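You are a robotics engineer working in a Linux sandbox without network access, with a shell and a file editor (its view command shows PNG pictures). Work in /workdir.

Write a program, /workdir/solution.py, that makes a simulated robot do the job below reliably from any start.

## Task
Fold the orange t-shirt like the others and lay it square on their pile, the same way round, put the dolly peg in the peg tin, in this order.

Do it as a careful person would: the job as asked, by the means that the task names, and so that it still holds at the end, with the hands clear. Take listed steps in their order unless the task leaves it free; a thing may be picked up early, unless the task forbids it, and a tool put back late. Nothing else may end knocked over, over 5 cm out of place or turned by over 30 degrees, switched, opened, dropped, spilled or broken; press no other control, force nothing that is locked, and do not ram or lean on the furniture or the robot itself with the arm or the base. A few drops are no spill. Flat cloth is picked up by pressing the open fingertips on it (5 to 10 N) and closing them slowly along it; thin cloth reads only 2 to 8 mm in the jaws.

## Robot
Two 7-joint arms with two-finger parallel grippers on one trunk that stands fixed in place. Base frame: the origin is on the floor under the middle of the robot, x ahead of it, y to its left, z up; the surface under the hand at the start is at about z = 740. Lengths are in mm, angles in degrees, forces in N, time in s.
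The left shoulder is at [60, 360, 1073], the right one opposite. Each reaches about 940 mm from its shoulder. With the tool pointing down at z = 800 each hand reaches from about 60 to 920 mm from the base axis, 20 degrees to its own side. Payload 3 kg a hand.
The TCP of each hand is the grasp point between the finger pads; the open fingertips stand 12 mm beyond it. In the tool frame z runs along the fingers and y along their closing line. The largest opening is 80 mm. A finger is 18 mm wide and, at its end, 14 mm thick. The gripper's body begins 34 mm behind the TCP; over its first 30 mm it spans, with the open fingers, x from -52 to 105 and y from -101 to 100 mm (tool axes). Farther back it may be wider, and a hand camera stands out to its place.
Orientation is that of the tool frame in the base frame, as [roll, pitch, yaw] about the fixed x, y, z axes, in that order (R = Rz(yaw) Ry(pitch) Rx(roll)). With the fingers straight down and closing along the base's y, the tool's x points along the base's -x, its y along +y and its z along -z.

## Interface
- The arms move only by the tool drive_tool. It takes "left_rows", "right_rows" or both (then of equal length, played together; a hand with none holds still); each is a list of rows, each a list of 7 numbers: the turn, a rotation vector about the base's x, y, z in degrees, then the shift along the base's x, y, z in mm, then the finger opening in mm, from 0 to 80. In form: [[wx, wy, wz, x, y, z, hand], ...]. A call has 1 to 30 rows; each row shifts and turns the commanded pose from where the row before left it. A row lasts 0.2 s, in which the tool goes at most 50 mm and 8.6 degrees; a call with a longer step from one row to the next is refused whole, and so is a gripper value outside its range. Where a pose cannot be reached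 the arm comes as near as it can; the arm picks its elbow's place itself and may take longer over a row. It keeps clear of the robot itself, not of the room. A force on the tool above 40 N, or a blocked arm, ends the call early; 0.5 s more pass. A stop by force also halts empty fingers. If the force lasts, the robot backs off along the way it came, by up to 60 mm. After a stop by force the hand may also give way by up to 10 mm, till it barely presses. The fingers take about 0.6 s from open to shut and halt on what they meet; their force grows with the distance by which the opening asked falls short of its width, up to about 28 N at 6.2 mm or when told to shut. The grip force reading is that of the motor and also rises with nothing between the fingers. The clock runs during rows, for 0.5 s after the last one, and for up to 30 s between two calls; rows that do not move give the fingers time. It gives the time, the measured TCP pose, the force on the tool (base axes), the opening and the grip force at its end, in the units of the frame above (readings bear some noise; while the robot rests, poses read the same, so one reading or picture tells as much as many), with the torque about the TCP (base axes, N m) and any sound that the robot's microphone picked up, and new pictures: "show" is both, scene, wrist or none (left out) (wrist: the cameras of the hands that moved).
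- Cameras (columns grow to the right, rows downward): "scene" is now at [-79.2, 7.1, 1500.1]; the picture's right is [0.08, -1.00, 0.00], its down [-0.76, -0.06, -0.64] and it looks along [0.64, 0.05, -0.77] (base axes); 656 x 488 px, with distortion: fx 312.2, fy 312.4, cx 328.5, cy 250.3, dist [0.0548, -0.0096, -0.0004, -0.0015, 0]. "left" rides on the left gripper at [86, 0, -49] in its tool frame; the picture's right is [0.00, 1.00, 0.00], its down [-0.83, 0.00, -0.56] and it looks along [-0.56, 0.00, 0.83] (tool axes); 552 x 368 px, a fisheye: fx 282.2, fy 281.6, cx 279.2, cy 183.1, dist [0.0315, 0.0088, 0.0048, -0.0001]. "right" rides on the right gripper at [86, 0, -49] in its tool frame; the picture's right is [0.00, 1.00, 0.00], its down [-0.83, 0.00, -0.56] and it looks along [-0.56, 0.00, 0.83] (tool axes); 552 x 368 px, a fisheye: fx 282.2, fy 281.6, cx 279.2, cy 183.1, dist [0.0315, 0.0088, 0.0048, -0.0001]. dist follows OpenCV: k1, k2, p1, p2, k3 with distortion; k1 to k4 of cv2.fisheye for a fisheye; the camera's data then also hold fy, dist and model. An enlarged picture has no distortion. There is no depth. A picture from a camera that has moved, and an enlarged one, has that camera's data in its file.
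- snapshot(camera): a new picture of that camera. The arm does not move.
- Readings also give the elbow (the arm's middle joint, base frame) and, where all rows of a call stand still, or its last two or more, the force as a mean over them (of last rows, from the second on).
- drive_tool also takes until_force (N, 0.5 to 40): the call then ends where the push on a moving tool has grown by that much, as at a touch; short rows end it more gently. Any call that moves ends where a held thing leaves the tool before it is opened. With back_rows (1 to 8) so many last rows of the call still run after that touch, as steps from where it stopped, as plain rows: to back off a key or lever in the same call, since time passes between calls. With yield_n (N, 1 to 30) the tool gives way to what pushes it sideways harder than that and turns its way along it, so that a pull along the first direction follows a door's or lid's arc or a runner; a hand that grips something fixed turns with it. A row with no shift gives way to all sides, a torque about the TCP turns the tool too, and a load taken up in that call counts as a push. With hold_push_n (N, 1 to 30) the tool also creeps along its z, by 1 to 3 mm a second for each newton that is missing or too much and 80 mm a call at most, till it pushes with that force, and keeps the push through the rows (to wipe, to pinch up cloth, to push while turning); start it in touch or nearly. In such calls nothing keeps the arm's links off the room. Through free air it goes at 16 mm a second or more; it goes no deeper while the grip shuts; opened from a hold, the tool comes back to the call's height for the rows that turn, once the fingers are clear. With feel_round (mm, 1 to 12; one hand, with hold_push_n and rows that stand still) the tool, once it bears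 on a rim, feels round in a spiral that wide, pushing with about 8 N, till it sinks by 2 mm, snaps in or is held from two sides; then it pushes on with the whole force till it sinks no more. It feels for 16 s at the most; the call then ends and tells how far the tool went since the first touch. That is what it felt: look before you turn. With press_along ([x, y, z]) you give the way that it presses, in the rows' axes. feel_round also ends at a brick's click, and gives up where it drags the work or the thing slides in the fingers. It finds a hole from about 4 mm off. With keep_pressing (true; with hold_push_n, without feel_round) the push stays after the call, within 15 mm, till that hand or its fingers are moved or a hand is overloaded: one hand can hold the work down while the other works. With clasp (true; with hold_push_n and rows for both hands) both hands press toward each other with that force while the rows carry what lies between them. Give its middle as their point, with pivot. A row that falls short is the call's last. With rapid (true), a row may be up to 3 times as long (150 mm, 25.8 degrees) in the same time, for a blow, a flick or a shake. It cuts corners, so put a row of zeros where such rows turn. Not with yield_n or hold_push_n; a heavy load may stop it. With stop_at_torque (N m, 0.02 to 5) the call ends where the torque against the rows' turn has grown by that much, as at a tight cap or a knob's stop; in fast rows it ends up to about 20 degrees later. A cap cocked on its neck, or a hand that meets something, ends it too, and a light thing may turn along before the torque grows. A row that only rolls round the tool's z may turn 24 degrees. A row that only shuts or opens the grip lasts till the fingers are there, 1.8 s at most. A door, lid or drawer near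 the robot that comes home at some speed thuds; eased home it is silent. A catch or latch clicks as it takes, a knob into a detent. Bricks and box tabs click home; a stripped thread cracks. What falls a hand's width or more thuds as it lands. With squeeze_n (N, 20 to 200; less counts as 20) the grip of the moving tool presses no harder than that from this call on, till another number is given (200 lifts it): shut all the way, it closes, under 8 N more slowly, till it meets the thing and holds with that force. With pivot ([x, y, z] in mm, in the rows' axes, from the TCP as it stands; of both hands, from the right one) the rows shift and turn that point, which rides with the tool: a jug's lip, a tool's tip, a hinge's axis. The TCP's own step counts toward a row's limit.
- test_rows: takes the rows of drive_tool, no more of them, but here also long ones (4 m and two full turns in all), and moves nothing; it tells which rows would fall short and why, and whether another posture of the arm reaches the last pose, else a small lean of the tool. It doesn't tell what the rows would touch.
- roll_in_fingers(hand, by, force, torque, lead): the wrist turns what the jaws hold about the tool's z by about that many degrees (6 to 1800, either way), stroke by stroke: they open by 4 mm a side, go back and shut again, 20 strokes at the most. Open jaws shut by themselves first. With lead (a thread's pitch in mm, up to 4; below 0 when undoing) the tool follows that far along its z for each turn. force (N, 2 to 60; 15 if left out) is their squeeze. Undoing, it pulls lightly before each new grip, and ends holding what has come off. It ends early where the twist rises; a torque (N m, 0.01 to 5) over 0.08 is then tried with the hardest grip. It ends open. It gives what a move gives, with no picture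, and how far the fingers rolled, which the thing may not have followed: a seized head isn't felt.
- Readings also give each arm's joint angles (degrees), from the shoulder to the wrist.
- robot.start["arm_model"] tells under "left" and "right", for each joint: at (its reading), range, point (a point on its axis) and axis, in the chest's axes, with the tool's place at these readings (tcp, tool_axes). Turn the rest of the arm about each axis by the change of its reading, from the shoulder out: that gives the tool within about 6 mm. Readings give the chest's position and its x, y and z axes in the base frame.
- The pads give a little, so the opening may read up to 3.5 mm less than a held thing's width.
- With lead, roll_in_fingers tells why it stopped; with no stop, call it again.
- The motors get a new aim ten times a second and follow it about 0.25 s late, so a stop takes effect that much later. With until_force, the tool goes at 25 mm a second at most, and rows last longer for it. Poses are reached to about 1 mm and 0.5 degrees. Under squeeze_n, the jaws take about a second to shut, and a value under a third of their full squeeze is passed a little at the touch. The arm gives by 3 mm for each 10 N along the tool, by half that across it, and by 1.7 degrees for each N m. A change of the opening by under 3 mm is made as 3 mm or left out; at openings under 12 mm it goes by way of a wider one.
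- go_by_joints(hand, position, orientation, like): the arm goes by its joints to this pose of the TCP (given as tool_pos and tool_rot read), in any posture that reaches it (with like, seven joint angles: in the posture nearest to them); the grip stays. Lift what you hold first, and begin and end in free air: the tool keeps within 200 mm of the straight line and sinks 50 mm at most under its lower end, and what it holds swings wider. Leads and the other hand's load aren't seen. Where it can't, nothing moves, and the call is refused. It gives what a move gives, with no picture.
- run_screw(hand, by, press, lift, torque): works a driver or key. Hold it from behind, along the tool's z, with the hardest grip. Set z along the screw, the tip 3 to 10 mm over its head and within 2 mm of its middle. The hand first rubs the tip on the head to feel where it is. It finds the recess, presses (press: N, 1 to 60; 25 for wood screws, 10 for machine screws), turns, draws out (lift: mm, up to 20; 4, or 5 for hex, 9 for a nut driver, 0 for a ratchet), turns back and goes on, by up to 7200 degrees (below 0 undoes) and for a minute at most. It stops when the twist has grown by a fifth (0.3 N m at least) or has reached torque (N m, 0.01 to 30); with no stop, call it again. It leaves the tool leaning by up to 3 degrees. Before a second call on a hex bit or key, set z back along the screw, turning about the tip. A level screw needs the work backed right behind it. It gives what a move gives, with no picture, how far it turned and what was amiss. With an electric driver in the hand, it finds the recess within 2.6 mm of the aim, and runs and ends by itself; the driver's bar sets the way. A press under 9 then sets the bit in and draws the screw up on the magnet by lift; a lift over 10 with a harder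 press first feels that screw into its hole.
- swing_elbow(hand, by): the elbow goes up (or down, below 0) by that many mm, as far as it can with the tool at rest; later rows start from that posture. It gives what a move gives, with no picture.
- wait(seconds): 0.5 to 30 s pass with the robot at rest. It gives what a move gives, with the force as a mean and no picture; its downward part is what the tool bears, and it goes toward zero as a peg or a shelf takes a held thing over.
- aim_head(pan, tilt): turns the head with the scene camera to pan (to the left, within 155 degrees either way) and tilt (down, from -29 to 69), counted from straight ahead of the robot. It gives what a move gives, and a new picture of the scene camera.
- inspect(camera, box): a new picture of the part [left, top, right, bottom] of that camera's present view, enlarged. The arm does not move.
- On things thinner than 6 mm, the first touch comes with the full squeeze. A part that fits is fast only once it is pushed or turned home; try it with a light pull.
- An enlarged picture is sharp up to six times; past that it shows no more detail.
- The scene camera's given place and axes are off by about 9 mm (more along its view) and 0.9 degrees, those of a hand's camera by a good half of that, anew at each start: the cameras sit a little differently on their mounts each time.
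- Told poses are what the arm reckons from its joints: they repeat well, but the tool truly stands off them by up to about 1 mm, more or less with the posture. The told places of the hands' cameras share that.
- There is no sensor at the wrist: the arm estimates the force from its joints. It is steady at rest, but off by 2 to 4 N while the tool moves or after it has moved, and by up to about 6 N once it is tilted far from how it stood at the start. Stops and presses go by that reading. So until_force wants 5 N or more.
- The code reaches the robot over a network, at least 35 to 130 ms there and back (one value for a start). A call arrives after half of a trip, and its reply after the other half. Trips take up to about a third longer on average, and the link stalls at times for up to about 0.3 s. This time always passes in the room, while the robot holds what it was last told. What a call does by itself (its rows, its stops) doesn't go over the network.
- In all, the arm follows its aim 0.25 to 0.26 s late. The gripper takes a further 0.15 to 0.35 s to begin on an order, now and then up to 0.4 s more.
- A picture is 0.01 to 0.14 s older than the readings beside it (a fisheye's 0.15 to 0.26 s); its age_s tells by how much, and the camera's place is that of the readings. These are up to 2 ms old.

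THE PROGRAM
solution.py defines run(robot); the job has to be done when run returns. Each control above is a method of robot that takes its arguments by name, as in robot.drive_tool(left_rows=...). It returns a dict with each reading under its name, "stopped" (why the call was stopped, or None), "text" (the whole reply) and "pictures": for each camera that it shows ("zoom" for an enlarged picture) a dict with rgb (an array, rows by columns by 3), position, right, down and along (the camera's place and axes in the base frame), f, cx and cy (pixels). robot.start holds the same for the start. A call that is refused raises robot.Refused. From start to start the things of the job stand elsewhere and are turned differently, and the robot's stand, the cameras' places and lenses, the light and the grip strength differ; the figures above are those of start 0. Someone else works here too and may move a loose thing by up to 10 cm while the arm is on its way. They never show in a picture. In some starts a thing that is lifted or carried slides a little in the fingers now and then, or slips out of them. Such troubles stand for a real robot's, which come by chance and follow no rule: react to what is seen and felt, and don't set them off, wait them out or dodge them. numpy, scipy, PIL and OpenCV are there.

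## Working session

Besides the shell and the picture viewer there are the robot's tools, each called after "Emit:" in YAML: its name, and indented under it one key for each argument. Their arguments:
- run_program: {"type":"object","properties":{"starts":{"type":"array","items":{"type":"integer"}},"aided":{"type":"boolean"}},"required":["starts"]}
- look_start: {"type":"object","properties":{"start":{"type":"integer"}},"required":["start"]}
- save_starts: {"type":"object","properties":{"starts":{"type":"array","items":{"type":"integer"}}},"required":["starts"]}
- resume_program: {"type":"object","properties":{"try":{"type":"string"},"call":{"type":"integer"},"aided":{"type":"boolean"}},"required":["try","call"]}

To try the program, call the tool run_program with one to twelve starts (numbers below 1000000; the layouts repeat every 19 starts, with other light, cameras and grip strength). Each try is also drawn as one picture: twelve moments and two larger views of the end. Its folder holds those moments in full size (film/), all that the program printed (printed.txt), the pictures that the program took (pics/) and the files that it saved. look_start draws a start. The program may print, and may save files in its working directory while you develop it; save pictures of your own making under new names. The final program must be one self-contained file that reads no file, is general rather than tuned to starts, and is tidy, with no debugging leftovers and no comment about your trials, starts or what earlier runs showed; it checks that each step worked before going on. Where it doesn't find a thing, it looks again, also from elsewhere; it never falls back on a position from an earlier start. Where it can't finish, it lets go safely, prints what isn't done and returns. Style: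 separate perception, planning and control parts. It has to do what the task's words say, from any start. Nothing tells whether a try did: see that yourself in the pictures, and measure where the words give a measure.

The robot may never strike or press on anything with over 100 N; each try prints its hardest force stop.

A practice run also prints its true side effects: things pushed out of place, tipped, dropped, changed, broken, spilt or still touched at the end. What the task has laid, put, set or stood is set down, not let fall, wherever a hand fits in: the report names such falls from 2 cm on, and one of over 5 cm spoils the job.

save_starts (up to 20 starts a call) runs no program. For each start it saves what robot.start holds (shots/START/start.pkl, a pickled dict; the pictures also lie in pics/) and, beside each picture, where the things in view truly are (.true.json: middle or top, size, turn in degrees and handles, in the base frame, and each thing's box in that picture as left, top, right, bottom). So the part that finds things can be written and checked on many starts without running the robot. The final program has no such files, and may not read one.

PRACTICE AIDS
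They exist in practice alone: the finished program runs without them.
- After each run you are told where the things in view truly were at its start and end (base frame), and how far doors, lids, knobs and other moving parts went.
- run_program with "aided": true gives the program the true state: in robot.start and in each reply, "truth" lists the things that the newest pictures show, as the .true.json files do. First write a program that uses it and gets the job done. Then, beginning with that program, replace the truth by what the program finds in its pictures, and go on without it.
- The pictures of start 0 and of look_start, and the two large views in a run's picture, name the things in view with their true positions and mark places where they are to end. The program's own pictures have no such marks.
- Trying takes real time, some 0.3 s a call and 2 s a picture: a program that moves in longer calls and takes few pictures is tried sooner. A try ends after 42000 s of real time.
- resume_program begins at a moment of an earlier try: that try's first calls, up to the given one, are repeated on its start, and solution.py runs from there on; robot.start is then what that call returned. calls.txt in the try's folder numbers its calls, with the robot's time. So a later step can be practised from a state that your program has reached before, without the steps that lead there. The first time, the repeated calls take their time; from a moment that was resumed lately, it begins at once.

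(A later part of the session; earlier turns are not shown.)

Emit:
run_program:
  starts: [303,305,309,315,319,320]
  aided: true

```text
start 303: the program ran to its end; ended at 200 s after 101 calls; force stops 0; side effects: none; picture: runs/053_start303/film.png
truly, at the start (base frame, mm): orange t-shirt middle [523.0, 339.0, 770.0], its own corners (two of the hem, then the upper outer ends) [[494.0, 353.0, 746.0], [484.0, 329.0, 746.0], [540.0, 250.0, 745.0], [428.0, 409.0, 745.0]], the middle of its top edge [536.0, 385.0, 745.0], 25% lying open; dolly peg middle [700.0, 282.0, 748.0], turned -138.0 degrees; peg tin top [785.0, -486.0, 744.0], turned -111.0 degrees; shallow laundry basket middle [511.0, 326.0, 765.0], turned -87.0 degrees; yellow two-by-two brick middle [416.0, 520.0, 752.0], turned 94.0 degrees; blue two-by-two brick middle [533.0, 551.0, 752.0], turned 87.0 degrees; blue two-by-four brick middle [414.0, 596.0, 752.0], turned -91.0 degrees; clear blue two-by-two brick middle [536.0, 614.0, 752.0], turned -94.0 degrees; folded green t-shirt middle [503.0, -450.0, 771.0], turned -90.0 degrees; folded red t-shirt middle [514.0, -447.0, 750.0], turned -93.0 degrees; yellow two-by-two brick middle [414.0, 671.0, 752.0], turned 86.0 degrees; yellow two-by-two brick middle [476.0, 671.0, 752.0], turned -92.0 degrees
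truly, at the end (base frame, mm): orange t-shirt middle [523.0, 339.0, 770.0], its own corners (two of the hem, then the upper outer ends) [[494.0, 353.0, 746.0], [484.0, 329.0, 746.0], [540.0, 250.0, 745.0], [427.0, 409.0, 745.0]], the middle of its top edge [536.0, 385.0, 745.0], 25% lying open; dolly peg middle [785.0, -491.0, 752.0], turned -112.0 degrees; peg tin top [785.0, -486.0, 744.0], turned -111.0 degrees; peg tin middle [785.0, -486.0, 755.0], turned -111.0 degrees; blue two-by-four brick middle [414.0, 596.0, 752.0], turned -91.0 degrees; yellow two-by-two brick middle [414.0, 671.0, 752.0], turned 86.0 degrees; yellow two-by-two brick middle [416.0, 520.0, 752.0], turned 94.0 degrees; yellow two-by-two brick middle [476.0, 671.0, 752.0], turned -92.0 degrees; clear blue two-by-two brick middle [536.0, 614.0, 752.0], turned -94.0 degrees; leaflet middle [1036.0, -225.0, 873.0], turned 90.0 degrees; blue two-by-two brick middle [533.0, 551.0, 752.0], turned 87.0 degrees; black two-by-two brick middle [532.0, 673.0, 752.0], turned 94.0 degrees; folded green t-shirt middle [503.0, -450.0, 771.0], turned -90.0 degrees; folded red t-shirt middle [514.0, -447.0, 750.0], turned -93.0 degrees; red two-by-four brick middle [595.0, 654.0, 752.0], turned 91.0 degrees; grey base plate middle [501.0, 827.0, 745.0], turned 90.0 degrees

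start 305: the program ran to its end; ended at 167 s after 84 calls; force stops 0; side effects: none; picture: runs/053_start305/film.png
truly, at the start (base frame, mm): orange t-shirt middle [449.0, 224.0, 770.0], its own corners (two of the hem, then the upper outer ends) [[419.0, 236.0, 746.0], [412.0, 211.0, 746.0], [474.0, 137.0, 745.0], [348.0, 285.0, 745.0]], the middle of its top edge [458.0, 272.0, 745.0], 24% lying open; dolly peg middle [697.0, 243.0, 748.0], turned 25.0 degrees; peg tin top [655.0, -455.0, 744.0], turned -111.0 degrees; shallow laundry basket middle [438.0, 210.0, 765.0], turned -81.0 degrees; blue two-by-two brick middle [433.0, 451.0, 752.0], turned 87.0 degrees; yellow two-by-two brick middle [316.0, 420.0, 752.0], turned 94.0 degrees; clear blue two-by-two brick middle [436.0, 514.0, 752.0], turned -94.0 degrees; red two-by-four brick middle [495.0, 554.0, 752.0], turned 91.0 degrees; blue two-by-four brick middle [314.0, 496.0, 752.0], turned -91.0 degrees; black two-by-two brick middle [432.0, 573.0, 752.0], turned 94.0 degrees
truly, at the end (base frame, mm): orange t-shirt middle [449.0, 224.0, 770.0], its own corners (two of the hem, then the upper outer ends) [[419.0, 236.0, 746.0], [412.0, 211.0, 746.0], [474.0, 137.0, 745.0], [348.0, 285.0, 745.0]], the middle of its top edge [458.0, 272.0, 745.0], 24% lying open; dolly peg middle [656.0, -454.0, 752.0], turned 69.0 degrees; peg tin top [655.0, -455.0, 744.0], turned -111.0 degrees; peg tin middle [655.0, -455.0, 755.0], turned -111.0 degrees; yellow two-by-two brick middle [314.0, 570.0, 752.0], turned 86.0 degrees; yellow two-by-two brick middle [376.0, 571.0, 752.0], turned -92.0 degrees; blue two-by-four brick middle [314.0, 496.0, 752.0], turned -91.0 degrees; black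 two-by-two brick middle [432.0, 573.0, 752.0], turned 94.0 degrees; clear blue two-by-two brick middle [436.0, 514.0, 752.0], turned -94.0 degrees; grey base plate middle [401.0, 727.0, 745.0], turned 90.0 degrees; yellow two-by-two brick middle [316.0, 420.0, 752.0], turned 94.0 degrees; leaflet middle [936.0, -325.0, 873.0], turned 90.0 degrees; blue two-by-two brick middle [433.0, 451.0, 752.0], turned 87.0 degrees; red two-by-four brick middle [495.0, 554.0, 752.0], turned 91.0 degrees; folded green t-shirt middle [400.0, -507.0, 771.0], turned -93.0 degrees; folded red t-shirt middle [410.0, -506.0, 750.0], turned -95.0 degrees
Setback: what was held has slipped out of the fingers

start 309: the program ran to its end; ended at 95 s after 52 calls; force stops 0; side effects: none; picture: runs/053_start309/film.png
truly, at the start (base frame, mm): orange t-shirt middle [421.0, 205.0, 770.0], its own corners (two of the hem, then the upper outer ends) [[396.0, 225.0, 746.0], [382.0, 203.0, 746.0], [420.0, 115.0, 745.0], [343.0, 293.0, 745.0]], the middle of its top edge [444.0, 248.0, 745.0], 24% lying open; dolly peg middle [602.0, 137.0, 748.0], turned -119.0 degrees; peg tin top [629.0, -454.0, 744.0], turned -100.0 degrees; shallow laundry basket middle [407.0, 194.0, 765.0], turned -99.0 degrees; blue two-by-two brick middle [433.0, 451.0, 752.0], turned 87.0 degrees; clear blue two-by-two brick middle [436.0, 514.0, 752.0], turned -94.0 degrees; red two-by-four brick middle [496.0, 554.0, 752.0], turned 91.0 degrees; peg tin middle [629.0, -454.0, 755.0], turned -100.0 degrees
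truly, at the end (base frame, mm): orange t-shirt middle [421.0, 205.0, 770.0], its own corners (two of the hem, then the upper outer ends) [[396.0, 225.0, 746.0], [382.0, 203.0, 746.0], [420.0, 115.0, 745.0], [343.0, 293.0, 745.0]], the middle of its top edge [444.0, 248.0, 745.0], 24% lying open; dolly peg middle [632.0, -454.0, 752.0], turned -99.0 degrees; peg tin top [631.0, -455.0, 744.0], turned -100.0 degrees; peg tin middle [631.0, -455.0, 755.0], turned -100.0 degrees; yellow two-by-two brick middle [314.0, 570.0, 752.0], turned 86.0 degrees; yellow two-by-two brick middle [376.0, 571.0, 752.0], turned -92.0 degrees; blue two-by-four brick middle [314.0, 496.0, 752.0], turned -91.0 degrees; black two-by-two brick middle [432.0, 573.0, 752.0], turned 94.0 degrees; clear blue two-by-two brick middle [436.0, 514.0, 752.0], turned -94.0 degrees; grey base plate middle [401.0, 727.0, 745.0], turned 90.0 degrees; yellow two-by-two brick middle [316.0, 419.0, 752.0], turned 94.0 degrees; blue two-by-two brick middle [433.0, 451.0, 752.0], turned 87.0 degrees; red two-by-four brick middle [496.0, 554.0, 752.0], turned 91.0 degrees; leaflet middle [936.0, -325.0, 873.0], turned 90.0 degrees; folded green t-shirt middle [399.0, -563.0, 771.0], turned -92.0 degrees; folded red t-shirt middle [409.0, -562.0, 750.0], turned -95.0 degrees

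start 315: the program ran to its end; ended at 219 s after 112 calls; force stops 0; side effects: none; picture: runs/053_start315/film.png
truly, at the start (base frame, mm): orange t-shirt middle [556.0, 470.0, 770.0], its own corners (two of the hem, then the upper outer ends) [[532.0, 493.0, 746.0], [516.0, 472.0, 746.0], [545.0, 380.0, 745.0], [486.0, 565.0, 745.0]], the middle of its top edge [582.0, 510.0, 745.0], 25% lying open; dolly peg middle [762.0, 455.0, 748.0], turned -142.0 degrees; peg tin top [744.0, -221.0, 744.0], turned -90.0 degrees; shallow laundry basket middle [540.0, 461.0, 765.0], turned -104.0 degrees; yellow two-by-two brick middle [366.0, 669.0, 752.0], turned 94.0 degrees; blue two-by-two brick middle [483.0, 701.0, 752.0], turned 87.0 degrees; blue two-by-four brick middle [364.0, 746.0, 752.0], turned -91.0 degrees; folded green t-shirt middle [448.0, -298.0, 771.0], turned -85.0 degrees; peg tin middle [744.0, -221.0, 755.0], turned -90.0 degrees; folded red t-shirt middle [460.0, -291.0, 750.0], turned -88.0 degrees; clear blue two-by-two brick middle [486.0, 764.0, 752.0], turned -94.0 degrees
truly, at the end (base frame, mm): orange t-shirt middle [556.0, 470.0, 770.0], its own corners (two of the hem, then the upper outer ends) [[532.0, 493.0, 746.0], [516.0, 472.0, 746.0], [545.0, 380.0, 745.0], [486.0, 565.0, 745.0]], the middle of its top edge [582.0, 510.0, 745.0], 25% lying open; dolly peg middle [744.0, -221.0, 752.0], turned 90.0 degrees; peg tin top [744.0, -221.0, 744.0], turned -90.0 degrees; peg tin middle [744.0, -221.0, 755.0], turned -90.0 degrees; yellow two-by-two brick middle [366.0, 669.0, 752.0], turned 94.0 degrees; leaflet middle [986.0, -75.0, 873.0], turned 90.0 degrees; blue two-by-four brick middle [364.0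, 746.0, 752.0], turned -91.0 degrees; blue two-by-two brick middle [483.0, 701.0, 752.0], turned 87.0 degrees; yellow two-by-two brick middle [364.0, 820.0, 752.0], turned 86.0 degrees; clear blue two-by-two brick middle [486.0, 764.0, 752.0], turned -94.0 degrees; yellow two-by-two brick middle [426.0, 821.0, 752.0], turned -92.0 degrees; shallow laundry basket middle [540.0, 461.0, 765.0], turned -104.0 degrees; folded green t-shirt middle [448.0, -298.0, 771.0], turned -85.0 degrees; black two-by-two brick middle [482.0, 823.0, 752.0], turned 94.0 degrees; folded red t-shirt middle [460.0, -291.0, 750.0], turned -88.0 degrees; red two-by-four brick middle [546.0, 804.0, 752.0], turned 91.0 degrees

start 319: the program ran to its end; ended at 177 s after 85 calls; force stops 0; side effects: none; picture: runs/053_start319/film.png
truly, at the start (base frame, mm): orange t-shirt middle [542.0, 176.0, 770.0], its own corners (two of the hem, then the upper outer ends) [[513.0, 192.0, 746.0], [503.0, 169.0, 746.0], [554.0, 87.0, 745.0], [450.0, 251.0, 745.0]], the middle of its top edge [558.0, 222.0, 745.0], 25% lying open; dolly peg middle [736.0, 168.0, 748.0], turned 68.0 degrees; peg tin top [693.0, -548.0, 744.0], turned -60.0 degrees; shallow laundry basket middle [529.0, 164.0, 765.0], turned -89.0 degrees; blue two-by-two brick middle [483.0, 401.0, 752.0], turned 87.0 degrees; clear blue two-by-two brick middle [486.0, 464.0, 752.0], turned -94.0 degrees; red two-by-four brick middle [546.0, 504.0, 752.0], turned 91.0 degrees; yellow two-by-two brick middle [366.0, 369.0, 752.0], turned 94.0 degrees; black two-by-two brick middle [482.0, 523.0, 752.0], turned 94.0 degrees; blue two-by-four brick middle [364.0, 446.0, 752.0], turned -91.0 degrees; yellow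 two-by-two brick middle [426.0, 521.0, 752.0], turned -92.0 degrees
truly, at the end (base frame, mm): orange t-shirt middle [542.0, 176.0, 770.0], its own corners (two of the hem, then the upper outer ends) [[513.0, 192.0, 746.0], [503.0, 169.0, 746.0], [554.0, 87.0, 745.0], [450.0, 251.0, 745.0]], the middle of its top edge [558.0, 222.0, 745.0], 25% lying open; dolly peg middle [691.0, -549.0, 752.0], turned 120.0 degrees; peg tin top [693.0, -549.0, 744.0], turned -60.0 degrees; peg tin middle [693.0, -549.0, 755.0], turned -60.0 degrees; yellow two-by-two brick middle [364.0, 520.0, 752.0], turned 86.0 degrees; yellow two-by-two brick middle [426.0, 521.0, 752.0], turned -92.0 degrees; blue two-by-four brick middle [364.0, 446.0, 752.0], turned -91.0 degrees; grey base plate middle [451.0, 677.0, 745.0], turned 90.0 degrees; black two-by-two brick middle [482.0, 523.0, 752.0], turned 94.0 degrees; folded green t-shirt middle [439.0, -624.0, 771.0], turned -89.0 degrees; clear blue two-by-two brick middle [486.0, 464.0, 752.0], turned -94.0 degrees; folded red t-shirt middle [449.0, -620.0, 750.0], turned -91.0 degrees; yellow two-by-two brick middle [366.0, 369.0, 752.0], turned 94.0 degrees; red two-by-four brick middle [546.0, 504.0, 752.0], turned 91.0 degrees; blue two-by-two brick middle [483.0, 401.0, 752.0], turned 87.0 degrees; leaflet middle [986.0, -375.0, 873.0], turned 90.0 degrees
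Setback: FORGET

start 320: the program ran to its end; ended at 291 s after 163 calls; force stops 0; side effects: none; picture: runs/053_start320/film.png
truly, at the start (base frame, mm): orange t-shirt middle [451.0, 109.0, 770.0], its own corners (two of the hem, then the upper outer ends) [[434.0, 137.0, 746.0], [413.0, 121.0, 746.0], [419.0, 25.0, 745.0], [406.0, 219.0, 745.0]], the middle of its top edge [487.0, 142.0, 745.0], 25% lying open; dolly peg middle [722.0, 54.0, 748.0], turned -114.0 degrees; peg tin top [652.0, -534.0, 744.0], turned -114.0 degrees; shallow laundry basket middle [434.0, 104.0, 765.0], turned -118.0 degrees; blue two-by-two brick middle [433.0, 351.0, 752.0], turned 87.0 degrees; clear blue two-by-two brick middle [436.0, 414.0, 752.0], turned -94.0 degrees; red two-by-four brick middle [496.0, 454.0, 752.0], turned 91.0 degrees; yellow two-by-two brick middle [316.0, 319.0, 752.0], turned 94.0 degrees; black two-by-two brick middle [432.0, 473.0, 752.0], turned 94.0 degrees; leaflet middle [724.0, 565.0, 873.0], turned -90.0 degrees; blue two-by-four brick middle [314.0, 396.0, 752.0], turned -91.0 degrees; yellow two-by-two brick middle [376.0, 471.0, 752.0], turned -92.0 degrees
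truly, at the end (base frame, mm): orange t-shirt middle [451.0, 109.0, 770.0], its own corners (two of the hem, then the upper outer ends) [[434.0, 137.0, 746.0], [413.0, 121.0, 746.0], [419.0, 25.0, 745.0], [406.0, 219.0, 745.0]], the middle of its top edge [487.0, 142.0, 745.0], 25% lying open; dolly peg middle [315.0, -546.0, 748.0], turned -170.0 degrees; peg tin top [652.0, -534.0, 744.0], turned -114.0 degrees; folded green t-shirt middle [387.0, -663.0, 771.0], turned -90.0 degrees; grey base plate middle [401.0, 627.0, 745.0], turned 90.0 degrees; yellow two-by-two brick middle [314.0, 470.0, 752.0], turned 86.0 degrees; folded red t-shirt middle [397.0, -660.0, 750.0], turned -92.0 degrees; yellow two-by-two brick middle [376.0, 471.0, 752.0], turned -92.0 degrees; black two-by-two brick middle [432.0, 473.0, 752.0], turned 94.0 degrees; blue two-by-four brick middle [314.0, 396.0, 752.0], turned -91.0 degrees; clear blue two-by-two brick middle [436.0, 414.0, 752.0], turned -94.0 degrees; red two-by-four brick middle [496.0, 454.0, 752.0], turned 91.0 degrees; yellow two-by-two brick middle [316.0, 319.0, 752.0], turned 94.0 degrees; blue two-by-two brick middle [433.0, 351.0, 752.0], turned 87.0 degrees; peg tin middle [652.0, -534.0, 755.0], turned -114.0 degrees
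Setback: no hand gets at both the peg and its tin
Setback: no hand gets at both the peg and its tin
Setback: no hand gets at both the peg and its tin
Setback: no hand gets at both the peg and its tin
Not done the dolly peg is not in its tin
```

```bash
cd /workdir; for d in runs/053_*; do echo $d; grep "DROP\|PEGAT\|SHOVE\|work.shove l\|work.shove r\|PEGDONE" $d/log.txt | cut -c1-130; done
```

```text
runs/053_start303
PEGAT [702, 281] 42 [('dolly peg', [700.0, 282.0, 748.0]), ('peg tin', None), ('shallow laundry basket', [511.0, 326.0, 765.0])]
DROP far 0 [645, 296, 808, -87, 5, 12]
PEGAT [654, 293] 88 [('dolly peg', [652.0, 293.0, 748.0]), ('peg tin', None), ('shallow laundry basket', [511.0, 326.0, 765.0])]
SHOVE left [654, 371, 757, 14, 19, 5] [679, 266, 757, 14, 19, 5]
PEGAT [659, 203] 61 [('dolly peg', [656.0, 203.0, 748.0]), ('peg tin', None), ('shallow laundry basket', [511.0, 326.0, 765.0])]
SHOVE left [700, 270, 757, -29, 18, -10] [648, 175, 757, -29, 18, -10]
PEGAT [612, 118] 61 [('dolly peg', [610.0, 118.0, 748.0]), ('peg tin', None), ('shallow laundry basket', [511.0, 326.0, 765.0])]
DROP tin 0 [811, -415, 788, -20, -2, -6]
PEGAT [836, -357] 162 [('dolly peg', [834.0, -354.0, 748.0]), ('peg tin', None), ('peg tin', [785.0, -486.0, 755.0])]
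PEGAT [785, -490] 68 [('dolly peg', [785.0, -491.0, 752.0]), ('peg tin', None), ('peg tin', [785.0, -486.0, 755.0])]
PEGDONE
runs/053_start305
PEGAT [697, 242] 25 [('dolly peg', [697.0, 243.0, 748.0]), ('peg tin', None), ('shallow laundry basket', [438.0, 210.0, 765.0])]
DROP side 0 [502, 91, 808, 9, 0, 0]
PEGAT [499, 56] 10 [('dolly peg', [498.0, 57.0, 748.0]), ('peg tin', None), ('shallow laundry basket', [438.0, 210.0, 765.0])]
SHOVE left [576, 70, 757, -72, 6, -19] [474, 36, 757, -72, 6, -19]
PEGAT [406, 32] 3 [('dolly peg', [405.0, 32.0, 748.0]), ('peg tin', None), ('shallow laundry basket', [438.0, 210.0, 765.0])]
DROP pile 18 [363, -381, 800, 16, -3, 12]
PEGAT [345, -283] 27 [('dolly peg', [346.0, -284.0, 748.0]), ('peg tin', None), ('peg tin', [655.0, -455.0, 755.0])]
PEGAT [655, -453] 68 [('dolly peg', [656.0, -454.0, 752.0]), ('peg tin', None), ('peg tin', [655.0, -455.0, 755.0])]
PEGDONE
runs/053_start309
PEGAT [604, 136] 60 [('dolly peg', [602.0, 137.0, 748.0]), ('peg tin', None), ('shallow laundry basket', [407.0, 194.0, 765.0])]
DROP tin -18 [554, -441, 788, 62, 11, -6]
PEGAT [522, -426] 67 [('dolly peg', [521.0, -426.0, 748.0]), ('peg tin', None), ('peg tin', [631.0, -455.0, 755.0])]
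PEGAT [632, -453] 81 [('dolly peg', [632.0, -454.0, 752.0]), ('peg tin', None), ('peg tin', [631.0, -455.0, 755.0])]
PEGDONE
runs/053_start315
PEGAT [763, 454] 38 [('dolly peg', [762.0, 455.0, 748.0]), ('peg tin', None), ('shallow laundry basket', [540.0, 461.0, 765.0])]
DROP far 0 [679, 472, 808, -104, -7, -4]
PEGAT [710, 464] 69 [('dolly peg', [708.0, 464.0, 748.0]), ('peg tin', None), ('shallow laundry basket', [540.0, 461.0, 765.0])]
SHOVE left [685, 390, 757, -21, 19, -7] [724, 490, 757, -21, 19, -7]
PEGAT [743, 554] 70 [('dolly peg', [742.0, 556.0, 748.0]), ('peg tin', None), ('shallow laundry basket', [540.0, 461.0, 765.0])]
PEGAT [572, 140] 60 [('dolly peg', [571.0, 141.0, 748.0]), ('peg tin', None)]
DROP pile 18 [438, -176, 800, 24, 0, 0]
PEGAT [437, -175] 23 [('dolly peg', [438.0, -176.0, 748.0]), ('peg tin', None), ('shallow laundry basket', [540.0, 461.0, 765.0]),
SHOVE right [362, -194, 757, 105, -5, 19] [466, -165, 757, 105, -5, 19]
PEGAT [532, -150] 23 [('dolly peg', [533.0, -150.0, 748.0]), ('peg tin', None), ('peg tin', [744.0, -221.0, 755.0]), ('shallow lau
PEGAT [742, -220] 90 [('dolly peg', [744.0, -221.0, 752.0]), ('peg tin', None), ('peg tin', [744.0, -221.0, 755.0]), ('shallow lau
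PEGDONE
runs/053_start319
PEGAT [736, 167] 68 [('dolly peg', [736.0, 168.0, 748.0]), ('peg tin', None), ('shallow laundry basket', [529.0, 164.0, 765.0])]
DROP side 0 [497, 36, 808, 1, 0, 12]
PEGAT [498, 0] 180 [('dolly peg', [497.0, 0.0, 748.0]), ('peg tin', None), ('shallow laundry basket', [529.0, 164.0, 765.0])]
DROP tin 18 [647, -470, 788, 49, 9, -8]
PEGAT [602, -436] 50 [('dolly peg', [604.0, -437.0, 748.0]), ('peg tin', None), ('peg tin', [693.0, -549.0, 755.0])]
PEGAT [691, -549] 120 [('dolly peg', [691.0, -549.0, 752.0]), ('peg tin', None), ('peg tin', [693.0, -549.0, 755.0])]
PEGDONE
runs/053_start320
PEGAT [724, 53] 66 [('dolly peg', [722.0, 54.0, 748.0]), ('peg tin', None), ('shallow laundry basket', [434.0, 104.0, 765.0])]
DROP pile 8 [404, -545, 800, 10, 0, 0]
PEGAT [405, -551] 180 [('dolly peg', [403.0, -551.0, 748.0]), ('peg tin', None), ('peg tin', [652.0, -534.0, 755.0])]
SHOVE right [483, -555, 757, 74, 6, 19] [379, -526, 757, 74, 6, 19]
PEGAT [404, -550] 180 [('dolly peg', [403.0, -551.0, 748.0]), ('peg tin', None), ('peg tin', [652.0, -534.0, 755.0])]
SHOVE right [482, -554, 757, 74, 6, 19] [378, -524, 757, 74, 6, 19]
PEGAT [404, -550] 180 [('dolly peg', [403.0, -551.0, 748.0]), ('peg tin', None), ('peg tin', [652.0, -534.0, 755.0])]
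SHOVE right [482, -554, 757, 74, 6, 19] [378, -524, 757, 74, 6, 19]
PEGAT [404, -550] 0 [('dolly peg', [403.0, -551.0, 748.0]), ('peg tin', None), ('peg tin', [652.0, -534.0, 755.0])]
SHOVE right [482, -554, 757, 74, 6, 19] [379, -524, 757, 74, 6, 19]
PEGAT [315, -545] 11 [('dolly peg', [315.0, -546.0, 748.0]), ('peg tin', None), ('peg tin', [652.0, -534.0, 755.0])]
PEGAT [315, -545] 10 [('dolly peg', [315.0, -546.0, 748.0]), ('peg tin', None), ('peg tin', [652.0, -534.0, 755.0])]
PEGAT [315, -546] 10 [('dolly peg', [315.0, -546.0, 748.0]), ('peg tin', None), ('peg tin', [652.0, -534.0, 755.0])]
PEGAT [315, -545] 10 [('dolly peg', [315.0, -546.0, 748.0]), ('peg tin', None), ('peg tin', [652.0, -534.0, 755.0])]
```

```bash
cd /workdir; ls; ls src dev; wc -l src/*.py; grep -n "offset = \|SLEEVE_INSET\|HEM_INSET" src/*.py; diff <(cat src/*.py) dev/solution_046.py | head -400
```

```text
__pycache__
dev
pics
runs
shots
solution.py
src
start0
views
dev:
at.py
base.py
basket.py
cols.py
e1.py
e10.py
e11.py
e12.py
e13.py
e2.py
e3.py
e4.py
e5.py
e6.py
e7.py
e8.py
e9.py
ed.py
ends.py
final.py
fold.sh
green.py
grow.py
half.py
half2.py
hangs.py
held.py
hook.py
hp.py
hp2.py
key.py
last.py
last.sh
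lay.py
lays.py
mk.sh
mock.py
mont.py
pick.py
raw.py
refit.py
rows.py
s1.py
s2.py
s3.py
s4.py
s5.py
s6.py
s7.py
shear.py
sleeves.py
solution_046.py
solution_051.py
states.py
story.py
sum.sh
t1.py
t10.py
t11.py
t12.py
t13.py
t13b.py
t14.py
t15.py
t16.py
t2.py
t3.py
t4.py
t5.py
t6.py
t7.py
t8.py
t9.py
tidy.py
unused.py
up.sh
vpick.py
widths.py

src:
a_common.py
b1_view.py
b2_things.py
b3_shirt.py
b4_slab.py
c1_plan.py
c2_fold.py
d1_arms.py
e1_unfold.py
e2_fold.py
   87 src/a_common.py
  122 src/b1_view.py
  145 src/b2_things.py
  220 src/b3_shirt.py
  105 src/b4_slab.py
  307 src/c1_plan.py
  191 src/c2_fold.py
  219 src/d1_arms.py
  142 src/e1_unfold.py
  273 src/e2_fold.py
 1811 total
src/b2_things.py:74:        slope, offset = stats.siegelslopes(near[:, 0], near[:, 1])
src/c2_fold.py:4:SLEEVE_INSET, HEM_INSET = 7.0, 10.0
src/c2_fold.py:24:        place, reach, crease = hem - 22, HEM[1], half_width - HEM_INSET
src/c2_fold.py:28:        place, reach, crease = max(place, tip[0]) - 24, min(reach, tip[1] + 35, CUFF[1] + 3), half_width - SLEEVE_INSET
src/e2_fold.py:20:        for side, other_half in ((first, HEM[1] - 4), (-first, half_width - HEM_INSET + 3)):
src/e2_fold.py:59:        offset = 9 * np.sign(self.pile.frame.from_table(strip.frame.origin)[1])
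662c662
<             unlike = abs(max(sides) - PEG_LENGTH) / 30 + abs(min(sides) - PEG_WIDTH) / 20 + 3 * max(0.8 - around, 0)
---
>             unlike = abs(max(sides) - PEG_LENGTH) / 30 + abs(min(sides) - PEG_WIDTH) / 20 + 2 * (1 - around)
800c800
< def is_clear(pose, width, table, headroom=14.0, margin=12.0):
---
> def is_clear(pose, width, table, headroom=14.0):
805c805
<         np.all(table.clearance(points[points[:, 2] < top, :2], tall) > margin)
---
>         np.all(table.clearance(points[points[:, 2] < top, :2], tall) > 12)
989,990c989,990
< # How far within the pile's width the creases lie: they spread later, and the upper half is to cover the hem.
< SLEEVE_INSET, HEM_INSET = 7.0, 10.0
---
> # The sides are folded in farther at the hem, so that the upper half will cover it.
> TAPER = 4.0
1010c1010
<         place, reach, crease = hem - 22, HEM[1], half_width - HEM_INSET
---
>         place, reach, crease = hem - 22, HEM[1], half_width - TAPER - 4
1014c1014
<         place, reach, crease = max(place, tip[0]) - 24, min(reach, tip[1] + 35, CUFF[1] + 3), half_width - SLEEVE_INSET
---
>         place, reach, crease = max(place, tip[0]) - 15, min(reach, tip[1] + 35, CUFF[1] + 3), half_width - 3
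1028c1028
< def plan_flap_hand(flap, depth, swivel, table, yaws):
---
> def plan_flap_hand(flap, depth, table, yaws):
1032c1032
<         pinch = plan_pinch(hand, flap.edge, depth, table, yaws[hand], swivel)
---
>         pinch = plan_pinch(hand, flap.edge, depth, table, yaws[hand], swivel=60)
1035,1037c1035,1037
<             turn = wrap(heading(pinch.slide) - flap.edge.inward)
<             target = flap.target - (depth - FLAP_DEPTH + 0.15 * abs(turn)) * inward
<             wanted = make_pose(target, TABLE + 38, pinch.pose[3] - turn, 10 * inward)
---
>             swivel = wrap(heading(pinch.slide) - flap.edge.inward)
>             target = flap.target - (depth - FLAP_DEPTH + 0.15 * abs(swivel)) * inward
>             wanted = make_pose(target, TABLE + 38, pinch.pose[3] - swivel, 10 * inward)
1067c1067
<         for hand, pose in parted(level, 58.0 - 40.0 * share, lean=3.0).items():
---
>         for hand, pose in parted(level, 40.0 - 22.0 * share, lean=3.0).items():
1110,1113d1109
< def room_for_peg(points, tin, table):
<     return np.minimum(table.room(points), tin.beyond(points))
< 
< 
1120c1116
<     room = room_for_peg(points, tin, table)
---
>     room = np.minimum(table.room(points), tin.beyond(points))
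1129c1125
<     """A hand and its poses to take the peg and to set it down; or None."""
---
>     """A hand and its poses to take the peg and to set it down."""
1136,1152d1131
<     return cheapest(options) if options else None
< 
< 
< def plan_peg_shove(peg, tin, table):
<     """A hand and its first and last poses to push the peg by an end, out from beside what keeps the fingers off it."""
<     options = []
<     for end, turn, aside in itertools.product((0, 180), range(-24, 25, 8), (4, -4, 9, -9)):
<         line = Frame(peg.origin - PEG_LENGTH / 2 * unit(peg.angle + end), peg.angle + end + turn)
<         away = line.angle + np.copysign(90, aside)
<         ahead = np.minimum(room_for_peg(line.to_table(np.linspace((90, 0), (210, 0), 5)), tin, table), 60).mean()
<         for hand, flip, lean in itertools.product(HANDS, (0, 180), (20, 15, 6)):
<             way = [make_pose(point, TABLE + 17, within_wrist(hand, line.origin, away + flip), lean * unit(away))
<                    for point in line.to_table(np.linspace((-28, aside), (80, aside), 3))]
<             room = room_for_peg(np.vstack([fingertips(pose, 0.0) for pose in way])[:, :2], tin, table).min()
<             if room > -10 and all(in_reach(hand, pose) and is_clear(pose, 0.0, table, margin=-10.0) for pose in way):
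<                 cost = abs(turn) + 2 * abs(aside) - lean / 2 - 4 * min(room, -3) - ahead
<                 options.append((cost, hand, way[0], way[-1]))
1158,1169c1137,1145
< def plan_peg_way(hand, first, last, table):
<     """A low way from over one pose to over another: round what stands on the table, or else over it."""
<     def ends(pose):
<         return pose[:2] + np.outer((-1, 0, 1), PEG_LENGTH / 2 * unit(pose[3]))
< 
<     def lifted(pose):
<         blocked = table.clearance(ends(pose), tall=True).min() < 15
<         return at_height(pose, pose[2] + (THING_HEIGHT + 10 if blocked else 38))
< 
<     def cost(pose):
<         possible = in_reach(hand, pose) and is_clear(pose, PEG_WIDTH, table)
<         return 3 * max(80 - table.room(ends(pose)).min(), 0) + (0 if possible else 300)
---
> def plan_peg_way(first, last, table):
>     """A low way from over one pose to over another, rising only over what is taller than the tin."""
>     way = []
>     for pose in np.linspace(first, last, 14):
>         ends = pose[:2] + np.outer((-1, 0, 1), PEG_LENGTH / 2 * unit(pose[3]))
>         blocked = table.clearance(ends, tall=True).min() < 15
>         way.append(at_height(pose, pose[2] + (THING_HEIGHT + 10 if blocked else 38)))
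>     return way
> 
1171,1177d1146
<     shares, aside = np.linspace(0, 1, 14), make_pose(unit(heading(last - first) + 90), 0.0, 0.0)
<     options = []
<     for bend, peak in itertools.product(range(-200, 201, 25), (0.25, 0.5, 0.75)):
<         way = [lifted(first + share * (last - first) + np.interp(share, (0, peak, 1), (0, bend, 0)) * aside)
<                for share in shares]
<         options.append((abs(bend) + sum(map(cost, way)), way))
<     return cheapest(options)[0]
1558c1527
<         for side, other_half in ((first, HEM[1] - 4), (-first, half_width - HEM_INSET + 3)):
---
>         for side, other_half in ((first, HEM[1] - 4), (-first, half_width - TAPER - 1)):
1576,1577c1545
<         plans = (plan_flap_hand(flap, FLAP_DEPTH + deeper, swivel, self.table, yaws)
<                  for swivel, depths in ((60, (0, 8, 16, 26, 38)), (90, (16, 26, 38, 50))) for deeper in depths)
---
>         plans = (plan_flap_hand(flap, FLAP_DEPTH + deeper, self.table, yaws) for deeper in (0, 8, 16, 26, 38))
1597c1565
<         offset = 9 * np.sign(self.pile.frame.from_table(strip.frame.origin)[1])
---
>         offset = 12 * np.sign(self.pile.frame.from_table(strip.frame.origin)[1])
1698c1666,1667
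<         for attempt in range(4):
---
>         """If the peg is not found, the table is surveyed again, and the tin, where it is hard to see from afar."""
>         for attempt in range(5):
1702c1671,1674
<                 return self.work()
---
>                 peg_place = tin_place = self.table.find_tin()
>                 with suppress(Setback):
>                     peg_place = tin_place if attempt == 2 else self.table.find_peg()
>                 return self.work(peg_place, tin_place)
1705c1677
<     def work(self):
---
>     def work(self, peg_place, tin_place):
1707,1711c1679,1680
<         peg_place = tin_place = self.table.find_tin()
<         with suppress(Setback):
<             peg_place = self.table.find_peg()
<         for _ in range(10):
<             tin, peg = self.look_at_tin(tin_place), self.search(peg_place, tin_place)
---
>         for _ in range(6):
>             tin, peg = self.look_at_tin(tin_place), self.look_at_peg(peg_place)
1715,1716c1684
<             move = plan_peg_move(peg, tin, self.table)
<             hand, first, last = move or plan_peg_shove(peg, tin, self.table)
---
>             hand, take, put = plan_peg_move(peg, tin, self.table)
1718,1722c1686,1687
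<                 if move:
<                     self.take(hand, first)
<                     self.bring(hand, first, last, tin)
<                 else:
<                     self.shove(hand, first, last)
---
>                 self.take(hand, take)
>                 self.bring(hand, take, put, tin)
1726,1735d1690
<     def search(self, *likely):
<         """The peg as seen from right above: at one of the likely places, or else anywhere on the table."""
<         others = Grid((390, -650), (800, 600), 200.0).points
<         others = sorted(others[self.table.inset(others) > 0], key=lambda point: length(point - likely[0]))
<         for place in (*likely, *others):
<             with self.bench.trying():
<                 peg = self.look_at_peg(place)
<                 return peg if length(peg.origin - place) < 70 else self.look_at_peg(peg.origin)
<         raise Setback('the dolly peg is nowhere on the table')
< 
1750,1757d1704
<     def shove(self, hand, first, last):
<         """Bring the nearly shut fingers down along their length, push with them and draw them back up."""
<         back = np.r_[-65 * tool_axes(first)[:, 2], np.zeros(3)]
<         self.arms.jaws[hand] = 4.0
<         self.arms.travel({hand: first + back})
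<         self.arms.follow({hand: [first, last]}, step=6, until_force=8)
<         self.arms.follow({hand: [self.arms.pose(hand) + back]})
< 
1770c1717
<         self.arms.carry({hand: plan_peg_way(hand, first, last, self.table)})
---
>         self.arms.carry({hand: plan_peg_way(first, last, self.table)})
1774c1721
<                 self.arms.carry({hand: plan_peg_way(hand, first, last, self.table)})
---
>                 self.arms.carry({hand: plan_peg_way(first, last, self.table)})
```

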